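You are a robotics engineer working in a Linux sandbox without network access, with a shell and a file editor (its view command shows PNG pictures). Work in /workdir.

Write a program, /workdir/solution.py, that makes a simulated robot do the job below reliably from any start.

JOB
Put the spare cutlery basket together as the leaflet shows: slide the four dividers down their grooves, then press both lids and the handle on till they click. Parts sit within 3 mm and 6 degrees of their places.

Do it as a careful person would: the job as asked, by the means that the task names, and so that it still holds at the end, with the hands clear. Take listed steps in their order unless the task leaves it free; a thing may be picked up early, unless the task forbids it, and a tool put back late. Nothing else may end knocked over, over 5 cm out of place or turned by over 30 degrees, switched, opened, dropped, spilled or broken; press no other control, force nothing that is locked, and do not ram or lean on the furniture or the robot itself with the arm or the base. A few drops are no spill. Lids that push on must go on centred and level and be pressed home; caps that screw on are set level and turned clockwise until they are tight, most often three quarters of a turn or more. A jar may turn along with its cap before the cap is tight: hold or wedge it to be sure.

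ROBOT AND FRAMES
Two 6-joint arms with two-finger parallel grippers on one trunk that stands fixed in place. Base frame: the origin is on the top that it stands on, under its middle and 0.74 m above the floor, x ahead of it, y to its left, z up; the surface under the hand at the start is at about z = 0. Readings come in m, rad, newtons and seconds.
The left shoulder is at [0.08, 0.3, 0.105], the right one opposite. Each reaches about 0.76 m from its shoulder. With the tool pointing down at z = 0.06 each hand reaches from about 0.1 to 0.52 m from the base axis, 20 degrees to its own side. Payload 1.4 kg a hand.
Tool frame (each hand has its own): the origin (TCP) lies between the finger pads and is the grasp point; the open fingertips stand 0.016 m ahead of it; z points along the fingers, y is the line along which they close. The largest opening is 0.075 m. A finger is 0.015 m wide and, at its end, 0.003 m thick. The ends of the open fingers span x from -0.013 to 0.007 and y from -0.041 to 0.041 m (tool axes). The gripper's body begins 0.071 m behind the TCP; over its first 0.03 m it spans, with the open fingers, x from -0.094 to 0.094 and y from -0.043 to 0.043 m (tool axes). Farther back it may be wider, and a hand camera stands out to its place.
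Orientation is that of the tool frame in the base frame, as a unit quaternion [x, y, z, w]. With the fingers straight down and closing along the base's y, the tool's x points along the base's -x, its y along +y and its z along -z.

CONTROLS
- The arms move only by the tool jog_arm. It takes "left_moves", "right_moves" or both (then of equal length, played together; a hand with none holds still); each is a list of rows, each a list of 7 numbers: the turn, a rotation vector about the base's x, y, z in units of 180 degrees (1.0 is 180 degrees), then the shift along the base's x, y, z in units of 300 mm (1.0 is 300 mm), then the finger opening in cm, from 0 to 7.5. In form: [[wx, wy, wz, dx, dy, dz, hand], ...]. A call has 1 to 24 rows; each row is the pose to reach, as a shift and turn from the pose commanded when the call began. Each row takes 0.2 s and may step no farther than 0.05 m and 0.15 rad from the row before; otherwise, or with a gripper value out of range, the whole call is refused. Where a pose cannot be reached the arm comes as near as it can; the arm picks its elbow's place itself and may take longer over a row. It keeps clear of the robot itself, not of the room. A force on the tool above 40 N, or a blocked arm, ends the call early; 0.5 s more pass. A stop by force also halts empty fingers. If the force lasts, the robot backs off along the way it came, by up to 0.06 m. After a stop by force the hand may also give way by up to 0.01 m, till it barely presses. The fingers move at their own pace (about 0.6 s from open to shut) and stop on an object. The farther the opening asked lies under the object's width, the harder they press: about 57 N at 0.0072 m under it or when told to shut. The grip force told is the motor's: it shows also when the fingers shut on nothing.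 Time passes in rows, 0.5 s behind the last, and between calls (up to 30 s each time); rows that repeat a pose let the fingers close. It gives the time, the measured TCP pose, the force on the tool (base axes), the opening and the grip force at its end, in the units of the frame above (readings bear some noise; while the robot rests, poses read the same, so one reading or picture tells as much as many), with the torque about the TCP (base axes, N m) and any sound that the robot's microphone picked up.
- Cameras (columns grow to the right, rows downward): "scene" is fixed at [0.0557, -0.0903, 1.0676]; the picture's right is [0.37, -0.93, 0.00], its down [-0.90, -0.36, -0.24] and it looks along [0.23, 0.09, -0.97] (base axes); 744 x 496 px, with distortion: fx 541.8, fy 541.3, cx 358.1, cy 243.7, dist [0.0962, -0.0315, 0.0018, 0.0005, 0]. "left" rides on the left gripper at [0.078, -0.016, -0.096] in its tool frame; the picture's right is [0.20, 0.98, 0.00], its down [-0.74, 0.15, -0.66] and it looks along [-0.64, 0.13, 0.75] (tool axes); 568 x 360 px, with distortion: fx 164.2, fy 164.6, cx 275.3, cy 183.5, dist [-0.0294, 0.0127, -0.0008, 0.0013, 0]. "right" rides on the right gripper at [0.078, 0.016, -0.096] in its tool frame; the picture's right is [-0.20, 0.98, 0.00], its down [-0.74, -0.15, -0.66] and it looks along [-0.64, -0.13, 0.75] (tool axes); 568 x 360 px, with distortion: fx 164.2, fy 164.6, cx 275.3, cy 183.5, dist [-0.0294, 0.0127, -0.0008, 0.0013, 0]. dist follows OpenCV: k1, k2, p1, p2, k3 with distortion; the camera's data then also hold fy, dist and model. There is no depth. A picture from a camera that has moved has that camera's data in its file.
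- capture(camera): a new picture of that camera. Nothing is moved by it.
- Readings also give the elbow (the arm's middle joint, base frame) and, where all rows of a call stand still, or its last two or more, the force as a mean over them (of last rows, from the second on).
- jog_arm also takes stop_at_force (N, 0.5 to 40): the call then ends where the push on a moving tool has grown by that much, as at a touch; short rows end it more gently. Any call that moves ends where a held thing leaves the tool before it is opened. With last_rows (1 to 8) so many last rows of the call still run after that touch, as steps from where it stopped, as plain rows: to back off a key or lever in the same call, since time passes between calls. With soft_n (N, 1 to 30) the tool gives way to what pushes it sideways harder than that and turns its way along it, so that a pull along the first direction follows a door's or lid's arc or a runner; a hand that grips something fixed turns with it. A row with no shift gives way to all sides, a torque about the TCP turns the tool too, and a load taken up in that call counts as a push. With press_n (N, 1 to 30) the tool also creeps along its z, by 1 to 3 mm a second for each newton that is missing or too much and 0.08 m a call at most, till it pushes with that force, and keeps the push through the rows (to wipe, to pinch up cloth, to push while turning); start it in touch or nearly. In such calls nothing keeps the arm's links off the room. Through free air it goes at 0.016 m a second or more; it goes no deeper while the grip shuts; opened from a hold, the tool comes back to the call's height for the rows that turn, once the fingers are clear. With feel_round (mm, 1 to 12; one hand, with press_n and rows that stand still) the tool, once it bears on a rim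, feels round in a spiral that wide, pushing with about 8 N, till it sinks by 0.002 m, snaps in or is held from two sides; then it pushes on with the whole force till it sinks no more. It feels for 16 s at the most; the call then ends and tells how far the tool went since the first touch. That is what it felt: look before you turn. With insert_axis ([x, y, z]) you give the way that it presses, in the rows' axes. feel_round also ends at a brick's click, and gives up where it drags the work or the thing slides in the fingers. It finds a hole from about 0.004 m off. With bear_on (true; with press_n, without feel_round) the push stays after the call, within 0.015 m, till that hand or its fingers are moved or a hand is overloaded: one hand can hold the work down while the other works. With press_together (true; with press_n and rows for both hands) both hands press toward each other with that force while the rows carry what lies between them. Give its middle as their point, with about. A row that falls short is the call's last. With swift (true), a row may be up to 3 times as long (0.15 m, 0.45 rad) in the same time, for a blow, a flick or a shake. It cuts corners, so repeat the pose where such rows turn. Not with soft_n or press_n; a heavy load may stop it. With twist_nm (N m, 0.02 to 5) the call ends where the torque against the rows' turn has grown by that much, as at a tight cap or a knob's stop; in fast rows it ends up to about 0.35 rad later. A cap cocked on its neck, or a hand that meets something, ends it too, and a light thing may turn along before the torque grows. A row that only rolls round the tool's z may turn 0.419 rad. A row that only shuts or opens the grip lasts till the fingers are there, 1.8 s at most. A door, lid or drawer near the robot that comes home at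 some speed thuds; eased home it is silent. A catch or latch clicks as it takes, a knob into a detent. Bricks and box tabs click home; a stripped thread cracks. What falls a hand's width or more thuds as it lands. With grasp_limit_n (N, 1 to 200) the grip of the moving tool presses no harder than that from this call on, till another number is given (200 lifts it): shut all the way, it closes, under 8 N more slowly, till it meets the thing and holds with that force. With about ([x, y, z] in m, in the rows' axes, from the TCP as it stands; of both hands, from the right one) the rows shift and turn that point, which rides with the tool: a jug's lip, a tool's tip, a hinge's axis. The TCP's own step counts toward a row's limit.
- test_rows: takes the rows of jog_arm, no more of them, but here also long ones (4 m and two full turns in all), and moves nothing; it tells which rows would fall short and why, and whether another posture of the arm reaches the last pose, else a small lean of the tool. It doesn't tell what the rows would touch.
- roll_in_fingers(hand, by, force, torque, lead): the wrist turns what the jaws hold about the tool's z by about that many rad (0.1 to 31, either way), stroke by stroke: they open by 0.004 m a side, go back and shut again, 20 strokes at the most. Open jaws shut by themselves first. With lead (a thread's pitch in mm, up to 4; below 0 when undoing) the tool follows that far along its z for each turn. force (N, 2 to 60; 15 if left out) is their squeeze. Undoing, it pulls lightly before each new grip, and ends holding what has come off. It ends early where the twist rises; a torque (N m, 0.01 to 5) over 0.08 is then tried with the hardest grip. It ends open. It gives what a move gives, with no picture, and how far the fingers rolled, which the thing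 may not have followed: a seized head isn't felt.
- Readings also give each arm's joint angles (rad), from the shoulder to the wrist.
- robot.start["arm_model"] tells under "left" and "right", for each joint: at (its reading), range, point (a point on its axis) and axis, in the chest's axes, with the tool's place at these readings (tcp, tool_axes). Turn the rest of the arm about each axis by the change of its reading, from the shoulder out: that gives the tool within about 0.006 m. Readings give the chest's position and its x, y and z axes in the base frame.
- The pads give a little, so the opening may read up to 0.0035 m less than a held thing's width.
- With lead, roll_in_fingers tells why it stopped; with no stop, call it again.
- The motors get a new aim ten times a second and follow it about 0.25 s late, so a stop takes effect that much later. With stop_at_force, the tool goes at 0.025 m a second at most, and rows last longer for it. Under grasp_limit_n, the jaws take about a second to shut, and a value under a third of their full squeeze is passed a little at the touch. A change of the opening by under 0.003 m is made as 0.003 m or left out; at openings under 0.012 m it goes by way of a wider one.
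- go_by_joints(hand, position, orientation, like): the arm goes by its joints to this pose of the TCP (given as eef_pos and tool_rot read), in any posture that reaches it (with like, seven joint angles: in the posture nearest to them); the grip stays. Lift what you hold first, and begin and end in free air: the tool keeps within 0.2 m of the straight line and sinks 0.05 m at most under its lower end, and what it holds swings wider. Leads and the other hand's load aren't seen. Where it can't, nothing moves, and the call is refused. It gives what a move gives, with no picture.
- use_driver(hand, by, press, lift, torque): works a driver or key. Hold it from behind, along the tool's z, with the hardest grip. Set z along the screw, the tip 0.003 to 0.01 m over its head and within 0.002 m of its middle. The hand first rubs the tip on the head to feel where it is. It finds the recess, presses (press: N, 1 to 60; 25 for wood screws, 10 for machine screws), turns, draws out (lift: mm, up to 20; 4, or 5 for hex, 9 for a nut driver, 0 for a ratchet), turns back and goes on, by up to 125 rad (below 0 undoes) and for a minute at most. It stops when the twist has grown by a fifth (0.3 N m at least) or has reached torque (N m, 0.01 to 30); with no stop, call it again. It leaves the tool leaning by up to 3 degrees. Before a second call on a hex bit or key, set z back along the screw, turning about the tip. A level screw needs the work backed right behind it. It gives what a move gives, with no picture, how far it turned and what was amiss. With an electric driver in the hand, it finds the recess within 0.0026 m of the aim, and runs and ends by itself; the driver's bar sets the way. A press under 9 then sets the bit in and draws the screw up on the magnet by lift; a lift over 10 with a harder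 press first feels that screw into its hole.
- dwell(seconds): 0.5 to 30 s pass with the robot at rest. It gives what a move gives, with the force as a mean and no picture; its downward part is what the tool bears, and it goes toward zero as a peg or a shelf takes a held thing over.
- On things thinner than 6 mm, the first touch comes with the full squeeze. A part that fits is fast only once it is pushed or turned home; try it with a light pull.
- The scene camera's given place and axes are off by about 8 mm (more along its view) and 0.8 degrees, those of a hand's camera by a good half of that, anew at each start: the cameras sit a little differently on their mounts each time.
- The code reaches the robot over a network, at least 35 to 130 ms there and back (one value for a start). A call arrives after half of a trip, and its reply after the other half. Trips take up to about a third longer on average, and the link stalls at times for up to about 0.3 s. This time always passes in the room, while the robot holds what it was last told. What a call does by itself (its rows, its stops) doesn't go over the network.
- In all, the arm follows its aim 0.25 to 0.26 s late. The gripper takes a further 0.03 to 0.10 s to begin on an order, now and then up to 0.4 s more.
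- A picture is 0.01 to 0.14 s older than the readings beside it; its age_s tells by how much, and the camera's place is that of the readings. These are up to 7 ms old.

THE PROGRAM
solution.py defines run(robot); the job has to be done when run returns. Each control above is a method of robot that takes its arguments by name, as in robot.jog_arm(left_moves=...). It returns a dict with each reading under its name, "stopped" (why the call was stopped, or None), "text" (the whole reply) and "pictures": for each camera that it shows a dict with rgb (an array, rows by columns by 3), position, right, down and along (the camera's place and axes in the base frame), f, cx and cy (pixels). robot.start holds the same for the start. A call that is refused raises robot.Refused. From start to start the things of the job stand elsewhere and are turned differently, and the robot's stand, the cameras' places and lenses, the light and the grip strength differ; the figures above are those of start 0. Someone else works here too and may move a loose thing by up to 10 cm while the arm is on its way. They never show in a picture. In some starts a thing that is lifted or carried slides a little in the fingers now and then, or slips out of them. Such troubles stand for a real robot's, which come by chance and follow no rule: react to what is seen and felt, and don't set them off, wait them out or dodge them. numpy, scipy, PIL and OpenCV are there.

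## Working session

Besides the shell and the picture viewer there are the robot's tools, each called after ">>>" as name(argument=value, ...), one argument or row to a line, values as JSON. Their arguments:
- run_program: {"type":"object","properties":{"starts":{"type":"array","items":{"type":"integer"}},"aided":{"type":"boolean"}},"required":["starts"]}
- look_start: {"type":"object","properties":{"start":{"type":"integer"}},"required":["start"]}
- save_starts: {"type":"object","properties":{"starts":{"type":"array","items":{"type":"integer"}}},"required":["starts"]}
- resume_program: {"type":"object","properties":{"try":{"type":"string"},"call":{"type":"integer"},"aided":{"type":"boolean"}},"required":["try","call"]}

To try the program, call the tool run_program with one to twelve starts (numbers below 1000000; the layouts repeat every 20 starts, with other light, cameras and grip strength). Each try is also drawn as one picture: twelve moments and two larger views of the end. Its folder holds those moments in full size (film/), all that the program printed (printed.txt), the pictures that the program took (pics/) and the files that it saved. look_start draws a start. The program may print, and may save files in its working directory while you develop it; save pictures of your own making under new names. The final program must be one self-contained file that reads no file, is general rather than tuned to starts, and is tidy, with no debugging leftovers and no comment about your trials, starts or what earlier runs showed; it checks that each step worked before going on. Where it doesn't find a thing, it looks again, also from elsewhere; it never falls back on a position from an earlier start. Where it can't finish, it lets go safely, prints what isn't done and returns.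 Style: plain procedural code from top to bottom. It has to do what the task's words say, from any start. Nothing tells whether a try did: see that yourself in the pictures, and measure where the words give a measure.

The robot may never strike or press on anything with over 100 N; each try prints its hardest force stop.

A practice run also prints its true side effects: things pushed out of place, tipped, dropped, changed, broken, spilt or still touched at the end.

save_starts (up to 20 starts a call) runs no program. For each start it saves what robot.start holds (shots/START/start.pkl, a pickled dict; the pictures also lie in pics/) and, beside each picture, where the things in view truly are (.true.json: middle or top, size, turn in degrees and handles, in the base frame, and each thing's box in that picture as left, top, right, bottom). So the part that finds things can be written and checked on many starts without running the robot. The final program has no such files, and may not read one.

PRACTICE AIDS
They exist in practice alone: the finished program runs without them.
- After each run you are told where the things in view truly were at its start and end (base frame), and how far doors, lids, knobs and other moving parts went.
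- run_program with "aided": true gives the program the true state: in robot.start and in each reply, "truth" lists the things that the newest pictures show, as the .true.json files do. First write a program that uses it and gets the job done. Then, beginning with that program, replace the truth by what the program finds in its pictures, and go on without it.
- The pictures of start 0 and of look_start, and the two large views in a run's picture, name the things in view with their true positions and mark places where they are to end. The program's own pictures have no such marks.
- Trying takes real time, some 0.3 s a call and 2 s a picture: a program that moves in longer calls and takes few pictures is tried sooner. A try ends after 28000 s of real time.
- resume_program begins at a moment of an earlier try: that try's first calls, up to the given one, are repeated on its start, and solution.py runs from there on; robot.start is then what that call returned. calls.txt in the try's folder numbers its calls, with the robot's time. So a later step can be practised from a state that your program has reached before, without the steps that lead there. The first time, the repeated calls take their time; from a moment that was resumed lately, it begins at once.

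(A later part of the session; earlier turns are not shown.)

```bash
cd /workdir && grep -l "isn't where it was" runs/*/printed.txt; grep -h "FOUND" runs/01[0-6]*/printed.txt | head -20; ls runs | tail -50 | tr '\n' ' '; du -sh runs; df -h /workdir | tail -1
```

```text
runs/012_start1/printed.txt
runs/012_start7/printed.txt
runs/013_start7/printed.txt
runs/014_start27/printed.txt
runs/015_start40/printed.txt
runs/015_start48/printed.txt
runs/017_start113/printed.txt
runs/017_start114/printed.txt
NOT FOUND lid 1
FOUND lid 1 [ -39.5 -329.3    0.8    1.     0.3  178.8]
010_start8 011_start3 011_start8 012_start0 012_start1 012_start2 012_start5 012_start7 012_start8 013_start0 013_start1 013_start17 013_start7 014_start21 014_start23 014_start24 014_start26 014_start27 014_start28 014_start29 014_start31 014_start32 014_start34 014_start35 014_start37 015_start40 015_start43 015_start46 015_start48 015_start54 015_start57 016_start100 016_start101 016_start102 016_start103 016_start104 016_start105 016_start106 016_start107 016_start108 016_start109 016_start110 016_start111 017_start112 017_start113 017_start114 018_start1 018_start27 018_start48 018_start7 6.8G	runs
/dev/vda        252G  8.5G   73G  11% /
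```

View /workdir/runs/018_start1/film.png

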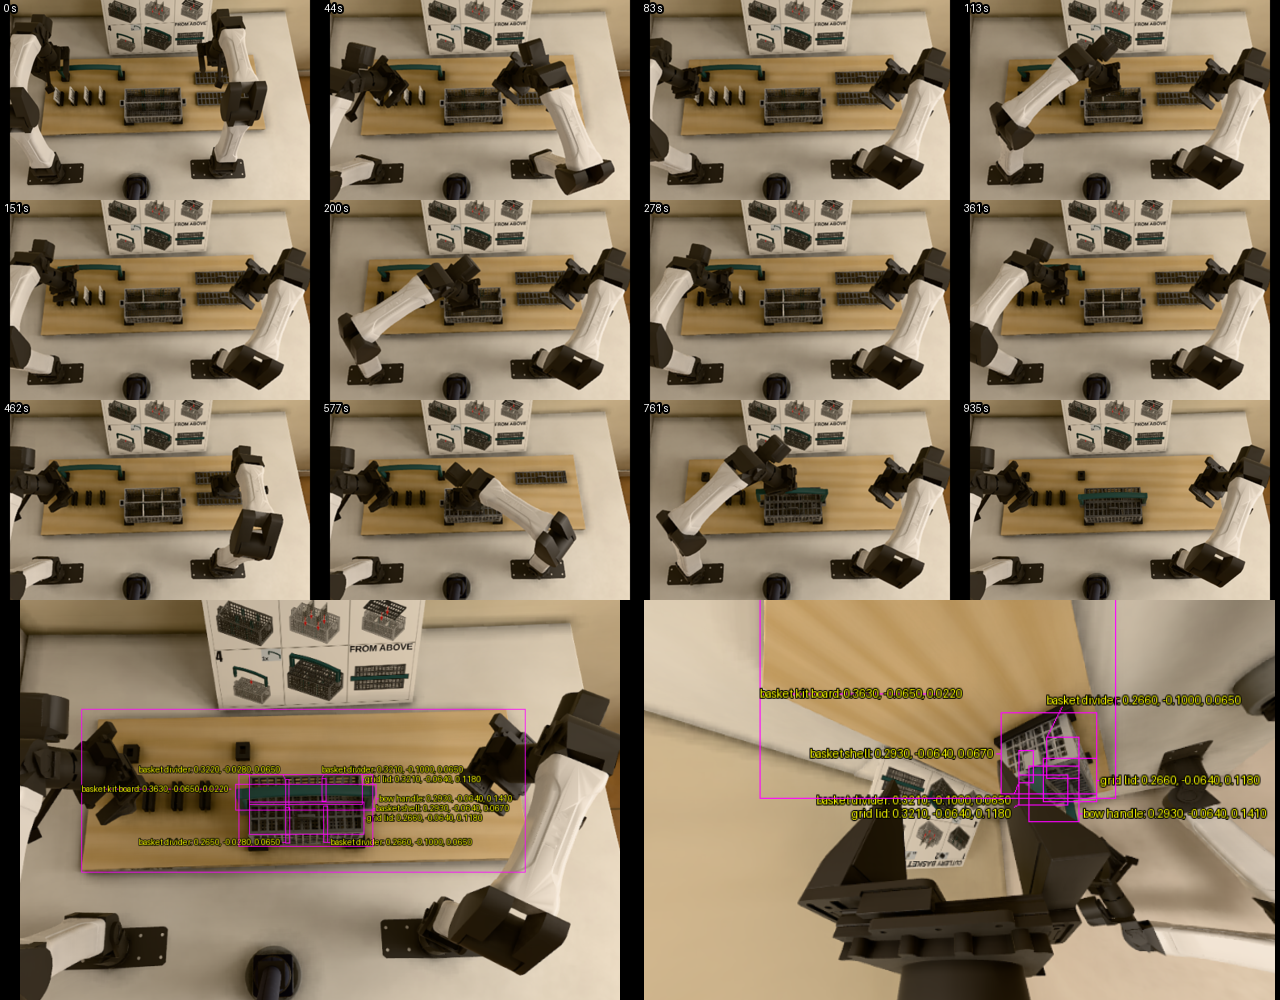

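```bash
cd /workdir && rm -f runs/01[0-3]_*/log.pkl && ./build.sh e_job.py z_dev.py
```

```text
(no output)
```

>>> run_program(
  starts=[205,206,207,208,209,210,211,212,213,215,216,219],
)

```text
start 205: the program ran to its end; ended at 739 s after 299 calls; force stops 0; side effects: none; picture: runs/019_start205/film.png
truly, at the start (base frame, m): basket divider middle [0.343, 0.235, 0.061], turned -90.0 degrees; basket divider middle [0.343, 0.29, 0.061], turned -90.0 degrees; basket divider middle [0.343, 0.345, 0.061], turned -90.0 degrees; basket divider middle [0.343, 0.4, 0.061], turned -90.0 degrees; grid lid middle [0.328, -0.245, 0.035], turned -90.0 degrees; grid lid middle [0.418, -0.245, 0.035], turned -90.0 degrees; bow handle middle [0.445, 0.275, 0.073], turned -90.0 degrees; basket shell middle [0.293, 0.035, 0.067], turned -90.0 degrees; basket kit board middle [0.363, 0.035, 0.022], turned -90.0 degrees; basket leaflet middle [0.641, 0.019, 0.133], turned -90.0 degrees
truly, at the end (base frame, m): basket divider middle [0.266, -0.002, 0.065], turned -90.0 degrees; basket divider middle [0.32, -0.002, 0.065], turned -90.0 degrees; basket divider middle [0.266, 0.071, 0.065], turned -90.0 degrees; basket divider middle [0.321, 0.071, 0.065], turned -90.0 degrees; grid lid middle [0.266, 0.035, 0.118], turned -90.0 degrees; grid lid middle [0.321, 0.035, 0.118], turned -90.0 degrees; bow handle middle [0.293, 0.035, 0.141], turned -90.0 degrees; basket shell middle [0.293, 0.035, 0.067], turned -90.0 degrees; basket kit board middle [0.363, 0.035, 0.022], turned -90.0 degrees
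real 2572 cpu 424

start 206: the program ran to its end; ended at 671 s after 284 calls; force stops 0; side effects: none; picture: runs/019_start206/film.png
truly, at the start (base frame, m): basket divider middle [0.293, 0.135, 0.061], turned -90.0 degrees; basket divider middle [0.293, 0.19, 0.061], turned -90.0 degrees; basket divider middle [0.293, 0.245, 0.061], turned -90.0 degrees; basket divider middle [0.293, 0.3, 0.061], turned -90.0 degrees; grid lid middle [0.278, -0.345, 0.035], turned -90.0 degrees; grid lid middle [0.368, -0.345, 0.035], turned -90.0 degrees; bow handle middle [0.388, 0.175, 0.073], turned -90.0 degrees; basket leaflet middle [0.592, -0.106, 0.133], turned -90.0 degrees; basket kit board middle [0.313, -0.065, 0.022], turned -90.0 degrees; basket shell middle [0.243, -0.065, 0.067], turned -90.0 degrees
truly, at the end (base frame, m): basket divider middle [0.216, -0.1, 0.065], turned -90.0 degrees; basket divider middle [0.271, -0.101, 0.065], turned -90.0 degrees; basket divider middle [0.216, -0.029, 0.065], turned -90.0 degrees; basket divider middle [0.271, -0.028, 0.065], turned -90.0 degrees; grid lid middle [0.216, -0.064, 0.118], turned -90.0 degrees; grid lid middle [0.271, -0.065, 0.118], turned -90.0 degrees; bow handle middle [0.243, -0.064, 0.141], turned -90.0 degrees; basket shell middle [0.243, -0.064, 0.067], turned -90.0 degrees; basket kit board middle [0.313, -0.065, 0.022], turned -90.0 degrees; basket leaflet middle [0.592, -0.106, 0.133], turned -90.0 degrees
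real 2356 cpu 376

start 207: the program ran to its end; ended at 769 s after 272 calls; force stops 0; side effects: none; picture: runs/019_start207/film.png
truly, at the start (base frame, m): basket divider middle [0.293, 0.085, 0.061], turned -90.0 degrees; basket divider middle [0.293, 0.14, 0.061], turned -90.0 degrees; basket divider middle [0.293, 0.195, 0.061], turned -90.0 degrees; basket divider middle [0.293, 0.25, 0.061], turned -90.0 degrees; grid lid middle [0.278, -0.395, 0.035], turned -90.0 degrees; grid lid middle [0.368, -0.395, 0.035], turned -90.0 degrees; bow handle middle [0.388, 0.125, 0.073], turned -90.0 degrees; basket leaflet middle [0.595, -0.177, 0.133], turned -88.0 degrees; basket kit board middle [0.313, -0.115, 0.022], turned -90.0 degrees; basket shell middle [0.243, -0.115, 0.067], turned -90.0 degrees
truly, at the end (base frame, m): basket divider middle [0.216, -0.151, 0.065], turned -90.0 degrees; basket divider middle [0.27, -0.15, 0.065], turned -90.0 degrees; basket divider middle [0.216, -0.078, 0.065], turned -90.0 degrees; basket divider middle [0.271, -0.078, 0.065], turned -90.0 degrees; grid lid middle [0.216, -0.114, 0.118], turned -90.0 degrees; grid lid middle [0.271, -0.114, 0.118], turned -90.0 degrees; bow handle middle [0.243, -0.114, 0.141], turned -90.0 degrees; basket shell middle [0.243, -0.114, 0.067], turned -90.0 degrees; basket kit board middle [0.313, -0.115, 0.022], turned -90.0 degrees; basket leaflet middle [0.595, -0.177, 0.133], turned -88.0 degrees
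real 2700 cpu 478

start 208: the program ran to its end; ended at 1312 s after 466 calls; force stops 1, the hardest at 42 N; side effects: none; picture: runs/019_start208/film.png
truly, at the start (base frame, m): basket divider middle [0.343, 0.085, 0.061], turned -90.0 degrees; basket divider middle [0.343, 0.14, 0.061], turned -90.0 degrees; basket divider middle [0.343, 0.195, 0.061], turned -90.0 degrees; basket divider middle [0.343, 0.25, 0.061], turned -90.0 degrees; grid lid middle [0.328, -0.395, 0.035], turned -90.0 degrees; grid lid middle [0.418, -0.395, 0.035], turned -90.0 degrees; bow handle middle [0.438, 0.125, 0.073], turned -90.0 degrees; basket kit board middle [0.363, -0.115, 0.022], turned -90.0 degrees; basket shell middle [0.293, -0.115, 0.067], turned -90.0 degrees; basket leaflet middle [0.638, -0.115, 0.133], turned -90.0 degrees
truly, at the end (base frame, m): basket divider middle [0.265, -0.15, 0.065], turned -90.0 degrees; basket divider middle [0.321, -0.15, 0.065], turned -90.0 degrees; basket divider middle [0.265, -0.078, 0.065], turned -90.0 degrees; basket divider middle [0.321, -0.078, 0.065], turned -90.0 degrees; grid lid middle [0.265, -0.115, 0.118], turned -90.0 degrees; grid lid middle [0.32, -0.115, 0.118], turned -90.0 degrees; bow handle middle [0.293, -0.115, 0.141], turned -90.0 degrees; basket shell middle [0.293, -0.115, 0.067], turned -90.0 degrees; basket kit board middle [0.363, -0.115, 0.022], turned -90.0 degrees
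UNSEEN lid 1 0.07282874528339735
lid 1: it isn't where it was
FOUND lid 1 [-42.4 -204.3 1.7 -0.9 -0.7 -0.1] 
CAUGHT lid 1 [[0.2, 0.3, 5.6], [-0.0, 0.3, 0.5]]
CAUGHT lid 1 [[-0.0, -0.4, 5.6], [-0.3, -0.5, -1.0]]
UNSEEN lid 1 0
UNSEEN lid 1 0
UNSEEN lid 1 0
UNSEEN lid 1 0
UNSEEN lid 1 0
UNSEEN lid 1 0
lid 1: it isn't seen on its seat
FOUND lid 1 [-26.2 -33.4 82.2 0.1 1.9 -179.0] 
real 3389 cpu 867

start 209: the program ran to its end; ended at 718 s after 298 calls; force stops 0; side effects: none; picture: runs/019_start209/film.png
truly, at the start (base frame, m): basket divider middle [0.293, 0.085, 0.061], turned -90.0 degrees; basket divider middle [0.293, 0.14, 0.061], turned -90.0 degrees; basket divider middle [0.293, 0.195, 0.061], turned -90.0 degrees; basket divider middle [0.293, 0.25, 0.061], turned -90.0 degrees; grid lid middle [0.278, -0.395, 0.035], turned -90.0 degrees; grid lid middle [0.368, -0.395, 0.035], turned -90.0 degrees; bow handle middle [0.388, 0.125, 0.073], turned -90.0 degrees; basket kit board middle [0.313, -0.115, 0.022], turned -90.0 degrees; basket shell middle [0.243, -0.115, 0.067], turned -90.0 degrees; basket leaflet middle [0.595, -0.111, 0.133], turned -90.0 degrees
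truly, at the end (base frame, m): basket divider middle [0.214, -0.151, 0.065], turned -90.0 degrees; basket divider middle [0.269, -0.151, 0.065], turned -90.0 degrees; basket divider middle [0.215, -0.079, 0.065], turned -90.0 degrees; basket divider middle [0.27, -0.079, 0.065], turned -90.0 degrees; grid lid middle [0.215, -0.115, 0.118], turned -90.0 degrees; grid lid middle [0.27, -0.115, 0.118], turned -90.0 degrees; bow handle middle [0.243, -0.115, 0.141], turned -90.0 degrees; basket shell middle [0.243, -0.115, 0.067], turned -90.0 degrees; basket kit board middle [0.313, -0.115, 0.022], turned -90.0 degrees
real 2523 cpu 404

start 210: the program ran to its end; ended at 782 s after 343 calls; force stops 0; side effects: none; picture: runs/019_start210/film.png
truly, at the start (base frame, m): basket divider middle [0.343, 0.135, 0.061], turned -90.0 degrees; basket divider middle [0.343, 0.19, 0.061], turned -90.0 degrees; basket divider middle [0.343, 0.245, 0.061], turned -90.0 degrees; basket divider middle [0.343, 0.3, 0.061], turned -90.0 degrees; grid lid middle [0.328, -0.345, 0.035], turned -90.0 degrees; grid lid middle [0.418, -0.345, 0.035], turned -90.0 degrees; bow handle middle [0.438, 0.175, 0.073], turned -90.0 degrees; basket kit board middle [0.363, -0.065, 0.022], turned -90.0 degrees; basket shell middle [0.293, -0.065, 0.067], turned -90.0 degrees; basket leaflet middle [0.641, -0.065, 0.133], turned -90.0 degrees
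truly, at the end (base frame, m): basket divider middle [0.265, -0.101, 0.065], turned -90.0 degrees; basket divider middle [0.319, -0.1, 0.065], turned -90.0 degrees; basket divider middle [0.265, -0.029, 0.065], turned -90.0 degrees; basket divider middle [0.321, -0.028, 0.065], turned -90.0 degrees; grid lid middle [0.265, -0.064, 0.118], turned -90.0 degrees; grid lid middle [0.32, -0.064, 0.118], turned -90.0 degrees; bow handle middle [0.292, -0.064, 0.141], turned -90.0 degrees; basket shell middle [0.292, -0.064, 0.067], turned -90.0 degrees; basket kit board middle [0.363, -0.065, 0.022], turned -90.0 degrees
CAUGHT lid 2 [[0.7, 1.1, 2.8], [1.6, 1.0, 6.7]]
real 2626 cpu 427

start 211: the program ran to its end; ended at 768 s after 331 calls; force stops 0; side effects: none; picture: runs/019_start211/film.png
truly, at the start (base frame, m): basket divider middle [0.343, 0.085, 0.061], turned -90.0 degrees; basket divider middle [0.343, 0.14, 0.061], turned -90.0 degrees; basket divider middle [0.343, 0.195, 0.061], turned -90.0 degrees; basket divider middle [0.343, 0.25, 0.061], turned -90.0 degrees; grid lid middle [0.328, -0.395, 0.035], turned -90.0 degrees; grid lid middle [0.418, -0.395, 0.035], turned -90.0 degrees; bow handle middle [0.438, 0.125, 0.073], turned -90.0 degrees; basket kit board middle [0.363, -0.115, 0.022], turned -90.0 degrees; basket shell middle [0.293, -0.115, 0.067], turned -90.0 degrees; basket leaflet middle [0.643, -0.124, 0.133], turned -89.0 degrees
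truly, at the end (base frame, m): basket divider middle [0.266, -0.15, 0.065], turned -90.0 degrees; basket divider middle [0.321, -0.151, 0.065], turned -90.0 degrees; basket divider middle [0.266, -0.079, 0.065], turned -90.0 degrees; basket divider middle [0.321, -0.079, 0.065], turned -91.0 degrees; grid lid middle [0.265, -0.115, 0.118], turned -90.0 degrees; grid lid middle [0.32, -0.115, 0.118], turned -90.0 degrees; bow handle middle [0.293, -0.115, 0.141], turned -90.0 degrees; basket shell middle [0.293, -0.115, 0.067], turned -90.0 degrees; basket kit board middle [0.363, -0.115, 0.022], turned -90.0 degrees
real 2665 cpu 445

start 212: the program ran to its end; ended at 749 s after 331 calls; force stops 0; side effects: none; picture: runs/019_start212/film.png
truly, at the start (base frame, m): basket divider middle [0.293, 0.135, 0.061], turned -90.0 degrees; basket divider middle [0.293, 0.19, 0.061], turned -90.0 degrees; basket divider middle [0.293, 0.245, 0.061], turned -90.0 degrees; basket divider middle [0.293, 0.3, 0.061], turned -90.0 degrees; grid lid middle [0.278, -0.345, 0.035], turned -90.0 degrees; grid lid middle [0.368, -0.345, 0.035], turned -90.0 degrees; bow handle middle [0.388, 0.175, 0.073], turned -90.0 degrees; basket kit board middle [0.313, -0.065, 0.022], turned -90.0 degrees; basket leaflet middle [0.598, -0.092, 0.133], turned -91.0 degrees; basket shell middle [0.243, -0.065, 0.067], turned -90.0 degrees
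truly, at the end (base frame, m): basket divider middle [0.214, -0.1, 0.065], turned -90.0 degrees; basket divider middle [0.27, -0.1, 0.065], turned -90.0 degrees; basket divider middle [0.216, -0.028, 0.065], turned -90.0 degrees; basket divider middle [0.27, -0.028, 0.065], turned -91.0 degrees; grid lid middle [0.215, -0.064, 0.118], turned -90.0 degrees; grid lid middle [0.27, -0.065, 0.118], turned -90.0 degrees; bow handle middle [0.243, -0.065, 0.141], turned -90.0 degrees; basket shell middle [0.243, -0.065, 0.067], turned -90.0 degrees; basket kit board middle [0.313, -0.065, 0.022], turned -90.0 degrees
real 2648 cpu 431

start 213: the program ran to its end; ended at 764 s after 318 calls; force stops 0; side effects: none; picture: runs/019_start213/film.png
truly, at the start (base frame, m): basket divider middle [0.343, 0.085, 0.061], turned -90.0 degrees; basket divider middle [0.343, 0.14, 0.061], turned -90.0 degrees; basket divider middle [0.343, 0.195, 0.061], turned -90.0 degrees; basket divider middle [0.343, 0.25, 0.061], turned -90.0 degrees; grid lid middle [0.328, -0.395, 0.035], turned -90.0 degrees; grid lid middle [0.418, -0.395, 0.035], turned -90.0 degrees; bow handle middle [0.438, 0.125, 0.073], turned -90.0 degrees; basket kit board middle [0.363, -0.115, 0.022], turned -90.0 degrees; basket shell middle [0.293, -0.115, 0.067], turned -90.0 degrees; basket leaflet middle [0.638, -0.105, 0.133], turned -89.0 degrees
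truly, at the end (base frame, m): basket divider middle [0.265, -0.151, 0.065], turned -90.0 degrees; basket divider middle [0.32, -0.151, 0.065], turned -90.0 degrees; basket divider middle [0.265, -0.078, 0.065], turned -90.0 degrees; basket divider middle [0.32, -0.078, 0.065], turned -90.0 degrees; grid lid middle [0.265, -0.115, 0.118], turned -90.0 degrees; grid lid middle [0.32, -0.115, 0.118], turned -90.0 degrees; bow handle middle [0.293, -0.115, 0.141], turned -90.0 degrees; basket shell middle [0.293, -0.115, 0.067], turned -90.0 degrees; basket kit board middle [0.363, -0.115, 0.022], turned -90.0 degrees
real 2712 cpu 450

start 215: the program ran to its end; ended at 743 s after 337 calls; force stops 0; side effects: none; picture: runs/019_start215/film.png
truly, at the start (base frame, m): basket divider middle [0.343, 0.135, 0.061], turned -90.0 degrees; basket divider middle [0.343, 0.19, 0.061], turned -90.0 degrees; basket divider middle [0.343, 0.245, 0.061], turned -90.0 degrees; basket divider middle [0.343, 0.3, 0.061], turned -90.0 degrees; grid lid middle [0.328, -0.345, 0.035], turned -90.0 degrees; grid lid middle [0.418, -0.345, 0.035], turned -90.0 degrees; bow handle middle [0.438, 0.175, 0.073], turned -90.0 degrees; basket shell middle [0.293, -0.065, 0.067], turned -90.0 degrees; basket kit board middle [0.363, -0.065, 0.022], turned -90.0 degrees; basket leaflet middle [0.641, -0.035, 0.133], turned -89.0 degrees
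truly, at the end (base frame, m): basket divider middle [0.265, -0.1, 0.065], turned -90.0 degrees; basket divider middle [0.32, -0.1, 0.065], turned -90.0 degrees; basket divider middle [0.264, -0.028, 0.065], turned -90.0 degrees; basket divider middle [0.32, -0.029, 0.065], turned -91.0 degrees; grid lid middle [0.265, -0.064, 0.118], turned -90.0 degrees; grid lid middle [0.32, -0.064, 0.118], turned -90.0 degrees; bow handle middle [0.292, -0.064, 0.141], turned -90.0 degrees; basket shell middle [0.292, -0.064, 0.067], turned -90.0 degrees; basket kit board middle [0.363, -0.065, 0.022], turned -90.0 degrees
real 2615 cpu 417

start 216: the program ran to its end; ended at 832 s after 336 calls; force stops 0; side effects: none; picture: runs/019_start216/film.png
truly, at the start (base frame, m): basket divider middle [0.293, 0.135, 0.061], turned -90.0 degrees; basket divider middle [0.293, 0.19, 0.061], turned -90.0 degrees; basket divider middle [0.293, 0.245, 0.061], turned -90.0 degrees; basket divider middle [0.293, 0.3, 0.061], turned -90.0 degrees; grid lid middle [0.278, -0.345, 0.035], turned -90.0 degrees; grid lid middle [0.368, -0.345, 0.035], turned -90.0 degrees; bow handle middle [0.388, 0.175, 0.073], turned -90.0 degrees; basket kit board middle [0.313, -0.065, 0.022], turned -90.0 degrees; basket shell middle [0.243, -0.065, 0.067], turned -90.0 degrees; basket leaflet middle [0.588, -0.065, 0.133], turned -90.0 degrees
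truly, at the end (base frame, m): basket divider middle [0.216, -0.1, 0.065], turned -90.0 degrees; basket divider middle [0.27, -0.101, 0.065], turned -91.0 degrees; basket divider middle [0.216, -0.028, 0.065], turned -90.0 degrees; basket divider middle [0.271, -0.028, 0.065], turned -90.0 degrees; grid lid middle [0.216, -0.064, 0.118], turned -90.0 degrees; grid lid middle [0.271, -0.065, 0.118], turned -90.0 degrees; bow handle middle [0.243, -0.064, 0.141], turned -90.0 degrees; basket shell middle [0.243, -0.064, 0.067], turned -90.0 degrees; basket kit board middle [0.313, -0.065, 0.022], turned -90.0 degrees
CAUGHT lid 2 [[1.0, 0.2, 3.8], [1.6, 0.2, 6.5]]
real 2797 cpu 493

start 219: the program ran to its end; ended at 737 s after 304 calls; force stops 0; side effects: none; picture: runs/019_start219/film.png
truly, at the start (base frame, m): basket divider middle [0.343, 0.135, 0.061], turned -90.0 degrees; basket divider middle [0.343, 0.19, 0.061], turned -90.0 degrees; basket divider middle [0.343, 0.245, 0.061], turned -90.0 degrees; basket divider middle [0.343, 0.3, 0.061], turned -90.0 degrees; grid lid middle [0.328, -0.345, 0.035], turned -90.0 degrees; grid lid middle [0.418, -0.345, 0.035], turned -90.0 degrees; bow handle middle [0.438, 0.175, 0.073], turned -90.0 degrees; basket shell middle [0.293, -0.065, 0.067], turned -90.0 degrees; basket kit board middle [0.363, -0.065, 0.022], turned -90.0 degrees; basket leaflet middle [0.638, -0.065, 0.133], turned -90.0 degrees
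truly, at the end (base frame, m): basket divider middle [0.265, -0.101, 0.065], turned -90.0 degrees; basket divider middle [0.32, -0.101, 0.065], turned -90.0 degrees; basket divider middle [0.265, -0.029, 0.065], turned -90.0 degrees; basket divider middle [0.321, -0.028, 0.065], turned -90.0 degrees; grid lid middle [0.265, -0.065, 0.118], turned -90.0 degrees; grid lid middle [0.32, -0.065, 0.118], turned -90.0 degrees; bow handle middle [0.292, -0.065, 0.141], turned -90.0 degrees; basket shell middle [0.292, -0.065, 0.067], turned -90.0 degrees; basket kit board middle [0.363, -0.065, 0.022], turned -90.0 degrees
CAUGHT handle [[1.6, -1.6, 26.7], [1.7, -1.7, 22.0]]
real 2582 cpu 411
```

```bash
cd /workdir && awk '/lid 1 hold/{f=1} /lid 2 hold/{f=0} f' runs/019_start208/log.txt | cut -c1-215 | sed -e 's/   tried//' | head -150
```

```text
  lid 1 hold right [0.0 0.0 30.5 -120.4 120.4 13.7] 13 5
  l #166 t420 [-27.8 -36.4 147.8] F [-0.7 2.4 -1.7] gap 59.6 
  l #167 t424 [0.2 309.5 180.3] F [-1.0 -1.3 0.3] gap 74.6 
  r #168 t425 [-4.4 -305.1 180.5] F [0.4 -1.1 0.8] gap 75.0 
  r #169 t428 [34.0 -280.2 136.3] F [-1.7 0.0 -1.0] gap 30.7 
  r #170 t430 [34.7 -279.9 84.4] F [-0.2 -0.5 1.3] gap 30.7 
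 0.86 -> 0.87  look 62 r j [3.0 -5.2 0.8] s:88 b:85 l1:90 l2:86
  r #172 t434 [35.3 -280.4 53.8] F [-1.0 -0.1 0.2] gap 30.7 
 0.82 -> 0.84  look 63 r j [-0.2 0.1 0.1] s:93 b:78 l1:7 l2:85
   refit lid 1 lid 1 0.07 -> 0.15/6183 [0.0 0.0 0.0 0.0 0.0 0.0]
   refit lid 1 lid 1 0.07 -> 0.15/6183 [0.0 0.0 0.0 0.0 0.0 0.0]
   refit lid 1 lid 1 0.07 -> 0.15/6183 [0.0 0.0 0.0 0.0 0.0 0.0]
   refit lid 1 lid 1 0.07 -> 0.15/6183 [0.0 0.0 0.0 0.0 0.0 0.0]
UNSEEN lid 1 0.07282874528339735
  r #174 t442 [34.3 -280.5 73.5] F [-0.2 0.2 -2.1] gap 30.7 
lid 1: it isn't where it was
  r #175 t444 [34.3 -280.8 189.0] F [-1.1 -0.8 -2.1] gap 30.7 
  r #176 t447 [44.3 -333.1 203.6] F [-1.7 1.7 -2.0] gap 75.0 
 0.76 0.77 0.59 0.57 -> 0.78  look 64 r j [-2.1 -1.6 0.8] s:84 b:63 l2:86
  r #178 t452 [45.5 -331.2 202.4] F [-0.1 0.8 0.1] gap 75.0 
  r #179 t456 [-9.1 -311.3 204.6] F [1.5 0.2 1.8] gap 75.0 
 0.80 -> 0.80  look 65 r j [-0.4 -1.0 1.0] s:78 b:79 d1:82 d2:87 d3:88 d4:82 l2:82 h:92
   scores [755. 711. 684. 575. 545. 521. 507. 503.]
   refit lid 1 lid 1 0.00 -> 0.73/4433 [-0.1 1.6 0.4 2.7 5.1 -0.5]
   refit lid 1 lid 1 0.00 -> 0.86/4361 [-0.2 -0.7 -1.9 -1.6 3.7 0.3]
   guess [-42.6 -219.3 1.3 5.8 1.8 179.7] 0.86 [-42.5 -218.7 -0.7 -0.1 0.7 -179.9]
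   refit lid 1 lid 1 0.00 -> 0.86/4366 [1.7 0.6 -3.9 -1.1 -2.2 0.1]
   guess [-44.0 -219.3 3.2 1.7 2.4 0.0] 0.86 [-42.5 -218.6 -0.7 0.5 0.1 0.1]
   refit lid 1 lid 1 0.00 -> 0.73/4592 [0.4 0.7 1.2 2.5 -2.6 0.2]
   refit lid 1 lid 1 0.00 -> 0.73/4597 [0.4 0.7 1.2 2.5 -2.5 0.2]
   guess [-42.2 -219.8 19.7 0.0 -177.6 -2.6] 0.73 [-42.6 -219.1 18.6 0.3 179.8 -1.3]
   refit lid 1 lid 1 0.00 -> 0.69/3086 [0.9 -10.9 -6.7 8.0 0.7 0.8]
   refit lid 1 lid 1 0.00 -> 0.79/4327 [0.3 -12.9 -4.3 2.9 1.4 0.5]
   guess [-42.7 -205.2 2.2 -2.0 -1.6 -0.4] 0.79 [-42.3 -218.3 -1.5 0.9 -0.2 0.1]
   refit lid 1 lid 1 0.00 -> 0.69/3061 [0.5 -11.5 -5.5 5.5 4.4 0.2]
   refit lid 1 lid 1 0.00 -> 0.86/4114 [0.2 0.5 0.4 -1.7 4.8 0.1]
   guess [-42.5 -204.9 1.3 0.7 -5.5 -0.1] 0.86 [-42.4 -204.3 1.7 -0.9 -0.7 -0.1]
   refit lid 1 lid 1 0.00 -> 0.50/4818 [-0.0 -7.4 -6.0 4.8 0.4 -0.2]
   refit lid 1 lid 1 0.00 -> 0.62/4895 [2.3 -2.2 -7.3 7.5 -0.1 0.9]
   guess [-41.8 -206.2 22.5 -0.1 -177.6 -4.5] 0.00 [-41.8 -206.2 22.5 -0.1 -177.6 -4.5]
   refit lid 1 lid 1 0.00 -> 0.83/3885 [0.1 -0.5 1.1 0.1 -1.6 0.0]
   refit lid 1 lid 1 0.00 -> 0.84/3849 [0.3 0.2 -0.2 0.6 -1.6 0.1]
   guess [-43.0 -189.1 1.7 -1.2 1.6 -0.1] 0.84 [-42.7 -188.9 1.4 -0.6 -0.0 -0.1]
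   refit lid 1 lid 1 0.00 -> 0.52/4954 [1.5 2.0 3.6 2.3 4.5 -0.7]
   refit lid 1 lid 1 0.00 -> 0.52/5000 [0.7 1.5 2.8 2.1 5.6 -0.8]
   guess [-53.2 -220.0 31.9 -1.2 140.9 -4.7] 0.00 [-53.2 -220.0 31.9 -1.2 140.9 -4.7]
   refit lid 1 lid 1 0.00 -> 0.27/3306 [0.0 0.0 0.0 0.0 0.0 0.0]
   refit lid 1 lid 1 0.00 -> 0.27/3306 [0.0 0.0 0.0 0.0 0.0 0.0]
   guess [35.0 -280.0 0.0 0.0 0.0 0.0] 0.00 [35.0 -280.0 0.0 0.0 0.0 0.0]
   refit lid 1 lid 1 0.00 -> 0.58/4111 [0.9 1.2 -3.8 -0.3 0.3 -0.3]
   refit lid 1 lid 1 0.00 -> 0.57/3605 [0.7 3.8 -5.4 -0.2 1.7 0.2]
   guess [-27.5 0.0 83.4 0.0 0.0 0.0] 0.00 [-27.5 0.0 83.4 0.0 0.0 0.0]
FOUND lid 1 [-42.4 -204.3 1.7 -0.9 -0.7 -0.1] 
  lid 1 hold right [0.0 0.0 30.5 -118.7 118.7 16.7] 16 5
  r #181 t487 [-8.6 -312.1 204.1] F [-0.1 -0.7 0.9] gap 75.0 
  r #182 t491 [-42.2 -204.1 136.2] F [0.3 -1.8 0.4] gap 30.7 
  r #183 t493 [-43.0 -203.2 82.8] F [0.1 -0.1 1.6] gap 30.7 
 0.84 -> 0.87  look 66 r j [2.6 3.6 -4.0] s:91 b:72 d4:73 l1:90 l2:87
  r #185 t496 [-43.2 -204.9 53.9] F [0.3 1.2 0.5] gap 30.7 
 0.86 -> 0.86  look 67 r j [0.2 0.8 0.0] s:85 b:66 d4:72 l1:89 l2:90
  r #187 t500 [-42.9 -203.8 30.2] F [-0.4 0.2 1.5] gap 30.7 
 0.86 -> 0.87  look 68 r j [0.3 0.1 0.1] s:82 b:72 d4:69 l1:88 l2:93
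  r #189 t502 [-43.2 -204.2 30.0] F [-0.1 0.0 0.0] gap 30.7 
  r #190 t504 [-43.1 -204.3 30.0] F [0.5 0.9 -0.5] gap 4.8 
 0.83 -> 0.87  look 69 r j [-0.3 -0.2 0.1] b:71 l1:86 l2:93 l1[-43.5 -203.8 0.3 0.3 0.3 -0.0] 
  r #192 t507 l1[-43.2 -203.7 29.6 0.5 0.6 -0.0] F [0.3 0.7 -1.1] gap 4.8 
 0.86 -> 0.85  look 70 r j [0.3 -0.6 0.5] s:86 b:70 l1:90 l2:90 l1[-43.4 -204.5 29.3 0.5 1.0 0.2] 
  r #194 t513 l1[-36.9 -101.6 111.9 0.5 0.9 -0.1] F [-0.2 -0.8 -1.4] gap 4.8 
 0.71 0.75 0.54 0.50 -> 0.80  look 71 r j [-0.3 4.4 -0.6] s:84 b:77 d1:76 d3:91 l1:90 l2:76 h:93 l1[-41.7 -101.9 112.8 0.6 0.6 -0.5] 
  r #196 t519 l1[-29.7 -0.7 109.5 0.2 0.2 0.1] F [0.2 -2.1 -0.6] gap 4.8 
 0.79 -> 0.81  look 72 r j [-1.4 4.2 1.6] s:82 b:80 d1:78 d2:83 d3:73 d4:74 l1:88 h:92 l1[-34.4 0.4 108.3 -0.2 0.6 0.2] 
  r #198 t522 l1[-27.9 2.1 101.3 1.5 0.1 -0.1] F [0.5 2.0 0.9] gap 4.8 
 0.80 -> 0.79  look 73 r j [-0.5 0.6 0.6] s:80 b:75 d1:73 d2:81 d3:76 d4:80 l1:87 h:92 l1[-29.3 1.9 100.9 1.3 0.1 0.2] 
  r #200 t525 l1[-27.7 2.3 96.4 2.0 0.1 0.1] F [1.4 1.9 0.6] gap 4.8 
 0.81 -> 0.81  look 74 r j [0.2 0.4 -0.1] s:82 b:76 d1:83 d2:81 d3:76 d4:69 l1:86 h:93 l1[-28.6 1.5 96.9 2.0 0.2 0.0] 
  r #202 t528 l1[-27.8 1.8 96.4 2.1 0.1 0.0] F [-0.4 1.8 -0.1] gap 4.8 
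 0.82 -> 0.81  look 75 r j [0.2 -0.0 -0.2] s:82 b:78 d1:84 d2:77 d3:78 d4:61 l1:86 h:93 l1[-28.2 1.0 97.0 2.0 0.2 0.0] 
  r #204 t530 l1[-27.1 3.1 96.7 2.4 -0.0 0.1] F [2.1 1.0 1.0] gap 4.8 
 0.80 -> 0.81  look 76 r j [0.4 -0.7 -0.1] s:82 b:78 d1:83 d2:78 d3:76 d4:71 l1:86 h:94 l1[-27.2 2.0 96.9 2.2 -0.2 -0.1] 
  r #206 t533 l1[-27.4 2.0 94.0 2.2 -0.1 -0.2] F [1.0 1.0 1.5] gap 4.8 
  r #207 t534 l1[-26.8 2.5 91.9 2.2 -0.2 -0.1] F [0.8 0.8 2.9] gap 4.8 
  r #208 t536 l1[-26.8 -0.8 91.4 2.2 -0.6 0.2] F [-1.0 0.8 1.1] gap 4.8 
  r #209 t537 l1[-26.9 -0.7 91.1 2.2 -0.6 0.2] F [0.5 0.2 1.7] gap 4.8 
 0.83 -> 0.83  look 77 r j [-0.4 0.6 -0.4] s:85 b:79 d1:82 d2:79 d3:83 d4:61 l1:85 h:92 l1[-28.0 -1.1 91.8 1.2 -0.5 0.2] 
  r #211 t540 l1[-26.5 -1.0 90.5 1.6 -0.2 -0.3] F [0.5 1.0 4.1] gap 4.8 
 0.82 -> 0.82  look 78 r j [-0.0 -0.1 -0.1] s:85 b:80 d1:82 d2:73 d3:81 d4:57 l1:87 h:94 l1[-27.2 -1.9 90.7 0.6 -0.1 -0.1] 
  r #213 t543 l1[-26.9 -1.1 88.6 1.2 -0.1 -0.1] F [0.3 3.4 3.5] gap 4.8 
 0.82 -> 0.82  look 79 r j [0.1 0.2 0.0] s:85 b:79 d1:82 d2:67 d3:79 d4:58 l1:85 h:94 l1[-27.6 -2.2 88.7 -0.3 -0.3 0.1] 
  r #215 t546 l1[-27.1 -1.0 89.4 2.0 -0.1 0.0] F [-0.1 1.8 3.5] gap 4.8 
 0.83 -> 0.82  look 80 r j [0.3 -0.0 -0.2] s:84 b:79 d1:84 d2:78 d3:81 d4:60 l1:85 h:93 l1[-27.6 -2.4 89.7 0.1 -0.1 0.1] 
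  r #217 t548 l1[-25.9 -1.6 90.9 1.8 -0.3 -0.2] F [0.4 0.9 4.7] gap 4.8 
 0.83 -> 0.82  look 81 r j [0.1 -0.3 -0.1] s:84 b:78 d1:84 d2:78 d3:81 d4:63 l1:87 h:94 l1[-26.5 -2.5 91.4 1.0 -0.2 -0.5] 
  r #219 t551 l1[-25.8 -1.7 90.0 1.6 -0.6 -0.4] F [0.3 1.2 5.0] gap 4.8 
 0.83 -> 0.82  look 82 r j [-0.0 0.0 -0.1] s:83 b:80 d1:86 d2:80 d3:80 d4:61 l1:86 h:94 l1[-26.3 -2.5 90.2 0.5 -0.5 -0.6] 
  r #221 t554 l1[-26.7 -1.5 90.3 1.7 -0.4 0.0] F [-0.3 1.3 5.0] gap 4.8 
 0.85 -> 0.83  look 83 r j [0.1 0.1 -0.3] s:84 b:79 d1:86 d2:74 d3:82 d4:68 l1:84 h:94 l1[-27.1 -2.7 90.3 0.5 -0.5 -0.2] 
  r #223 t558 l1[-26.9 -1.8 89.7 1.6 -0.5 -0.1] F [0.7 0.6 6.0] gap 4.8 
 0.85 -> 0.82  look 84 r j [0.1 0.0 0.1] s:84 b:79 d1:84 d2:80 d3:82 d4:65 l1:84 h:93 l1[-27.3 -2.9 89.7 0.2 -0.5 -0.1] 
  r #225 t561 l1[-27.3 -1.7 87.1 1.6 0.0 -0.0] F [1.7 2.8 4.8] gap 4.8 
 0.83 -> 0.81  look 85 r j [-0.2 0.1 -0.1] s:82 b:78 d1:86 d3:78 d4:65 l1:81 h:91 l1[-27.6 -3.1 87.2 -1.2 -0.0 0.1] 
   refit lid 1 lid 1 0.81 -> 0.82/6801 [0.2 -0.0 -0.1 -0.0 -0.2 -0.1]
   refit lid 1 lid 1 0.81 -> 0.82/6796 [0.2 -0.0 -0.1 -0.0 -0.2 -0.1]
   refit lid 1 lid 1 0.81 -> 0.82/6800 [0.2 -0.0 -0.1 -0.0 -0.2 -0.1]
   refit lid 1 lid 1 0.81 -> 0.82/6804 [0.2 -0.0 -0.1 -0.0 -0.2 -0.1]
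  r #227 t572 l1[-27.3 -1.7 88.8 1.9 0.3 0.2] F [0.5 2.0 4.6] gap 4.8 
  r #228 t573 l1[-28.4 -0.2 86.8 1.6 0.2 0.1] F [-0.1 -0.9 5.0] gap 4.8 
  r #229 t574 l1[-27.9 2.9 86.7 1.4 -0.1 0.2] F [-0.9 -2.6 4.2] gap 4.8 
  r #230 t575 l1[-27.8 2.7 86.6 1.3 -0.3 0.4] F [-0.5 -1.0 5.4] gap 4.8 
  r #231 t576 l1[-27.1 1.7 86.3 1.1 -0.2 -0.1] F [-2.0 -1.5 5.6] gap 4.8 
 0.83 -> 0.81  look 86 r j [-0.3 -0.3 -0.5] s:83 b:77 d1:84 d2:68 d3:79 d4:67 l1:80 h:93 l1[-27.4 0.3 86.5 -1.5 -0.2 0.1] 
   refit lid 1 lid 1 0.80 -> 0.81/6983 [0.1 -0.1 -0.1 -0.1 -0.0 -0.1]
   refit lid 1 lid 1 0.80 -> 0.81/6986 [0.1 -0.1 -0.1 -0.1 -0.0 -0.1]
   refit lid 1 lid 1 0.80 -> 0.80/6980 [0.1 -0.1 -0.1 -0.1 -0.0 -0.1]
   refit lid 1 lid 1 0.80 -> 0.81/6975 [0.1 -0.1 -0.1 -0.1 -0.0 -0.1]
CAUGHT lid 1 [[0.2, 0.3, 5.6], [-0.0, 0.3, 0.5]]
  r #233 t588 l1[-28.1 0.5 94.6 -1.4 0.0 0.0] F [-0.2 -0.2 -1.2] gap 4.8 
  r #234 t589 l1[-26.9 1.7 102.4 1.6 -0.1 -0.1] F [1.5 1.3 0.4] gap 4.8 
 0.83 -> 0.81  look 87 r j [0.9 -0.5 0.6] s:83 b:80 d1:83 d2:91 d3:80 d4:65 l1:82 h:93 l1[-27.3 0.6 101.4 1.5 0.2 0.1] 
   refit lid 1 lid 1 0.82 -> 0.83/6978 [0.1 0.0 -0.0 0.0 0.0 -0.1]
   refit lid 1 lid 1 0.82 -> 0.83/6983 [0.1 0.0 -0.0 0.0 0.0 -0.0]
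   refit lid 1 lid 1 0.82 -> 0.83/6980 [0.1 0.0 -0.0 0.0 0.0 -0.0]
   refit lid 1 lid 1 0.82 -> 0.83/6979 [0.1 0.0 -0.0 0.0 0.0 -0.0]
  r #236 t599 l1[-27.0 2.1 95.3 1.8 0.2 0.2] F [0.4 -1.3 0.6] gap 4.8 
 0.85 -> 0.81  look 88 r j [0.3 -0.4 -0.3] s:82 b:76 d1:83 d2:80 d3:81 d4:74 l1:82 h:92 l1[-27.4 1.0 95.5 1.6 0.3 -0.1] 
   refit lid 1 lid 1 0.82 -> 0.82/6952 [0.0 0.0 -0.0 0.0 -0.0 -0.0]
   refit lid 1 lid 1 0.82 -> 0.82/6956 [0.0 0.0 -0.0 0.0 -0.0 -0.0]
   refit lid 1 lid 1 0.82 -> 0.82/6954 [0.0 0.0 -0.0 0.0 -0.0 -0.0]
   refit lid 1 lid 1 0.82 -> 0.82/6954 [0.0 0.0 -0.0 0.0 -0.0 -0.0]
  r #238 t610 l1[-27.1 1.1 94.8 2.1 0.0 -0.4] F [1.0 1.1 -1.3] gap 4.8 
 0.86 -> 0.80  look 89 r j [0.2 -0.0 0.0] s:81 b:76 d1:84 d2:81 d3:84 d4:77 l1:83 h:92 l1[-28.2 1.2 95.0 2.1 0.1 -0.3] 
   refit lid 1 lid 1 0.83 -> 0.83/6938 [0.0 0.0 -0.0 -0.0 -0.0 -0.0]
   refit lid 1 lid 1 0.83 -> 0.83/6936 [0.0 0.0 -0.0 -0.0 -0.0 -0.0]
   refit lid 1 lid 1 0.83 -> 0.83/6934 [0.0 0.0 -0.0 -0.0 -0.0 -0.0]
   refit lid 1 lid 1 0.83 -> 0.83/6939 [0.0 0.0 -0.0 -0.0 -0.0 -0.0]
  r #240 t620 l1[-27.3 2.7 96.6 2.5 -0.1 0.0] F [-1.6 -1.2 -1.6] gap 4.8 
 0.87 -> 0.82  look 90 r j [0.1 0.1 -0.3] s:82 b:77 d1:84 d2:88 d3:78 d4:76 l1:83 h:93 l1[-28.0 2.2 97.0 2.4 0.0 -0.0] 
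   refit lid 1 lid 1 0.83 -> 0.83/6908 [-0.0 0.0 0.0 0.0 0.0 0.0]
   refit lid 1 lid 1 0.83 -> 0.83/6909 [-0.0 0.0 0.0 -0.0 0.0 0.0]
   refit lid 1 lid 1 0.83 -> 0.83/6915 [-0.0 0.0 0.0 0.0 0.0 0.0]
   refit lid 1 lid 1 0.83 -> 0.83/6909 [-0.0 0.0 0.0 0.0 0.0 0.0]
  r #242 t630 l1[-27.5 3.6 95.0 2.1 0.0 0.1] F [1.4 -0.1 -0.2] gap 4.8 
  r #243 t631 l1[-27.1 3.5 92.8 2.2 -0.0 -0.0] F [2.1 0.2 3.7] gap 4.8 
  r #244 t632 l1[-26.9 0.5 93.0 2.4 -0.8 0.1] F [-0.2 1.3 4.4] gap 4.8 
  r #245 t634 l1[-26.5 0.4 91.5 2.3 -0.9 0.2] F [-0.4 0.3 3.9] gap 4.8 
 0.86 -> 0.81  look 91 r j [-0.9 0.6 -0.0] s:82 b:74 d1:83 d2:77 d3:83 d4:74 l1:81 h:93 l1[-27.9 0.5 92.0 1.4 -0.9 0.3] 
   refit lid 1 lid 1 0.81 -> 0.81/6998 [0.1 -0.0 -0.0 -0.0 -0.0 -0.0]
   refit lid 1 lid 1 0.81 -> 0.81/7000 [0.1 -0.0 -0.0 -0.0 -0.0 -0.0]
   refit lid 1 lid 1 0.81 -> 0.81/6997 [0.1 -0.0 -0.0 -0.0 -0.0 -0.0]
   refit lid 1 lid 1 0.81 -> 0.81/6999 [0.1 -0.0 -0.0 -0.0 -0.0 -0.0]
  r #247 t643 l1[-27.2 0.7 91.0 2.0 -0.5 -0.1] F [-1.4 1.7 3.1] gap 4.8 
```

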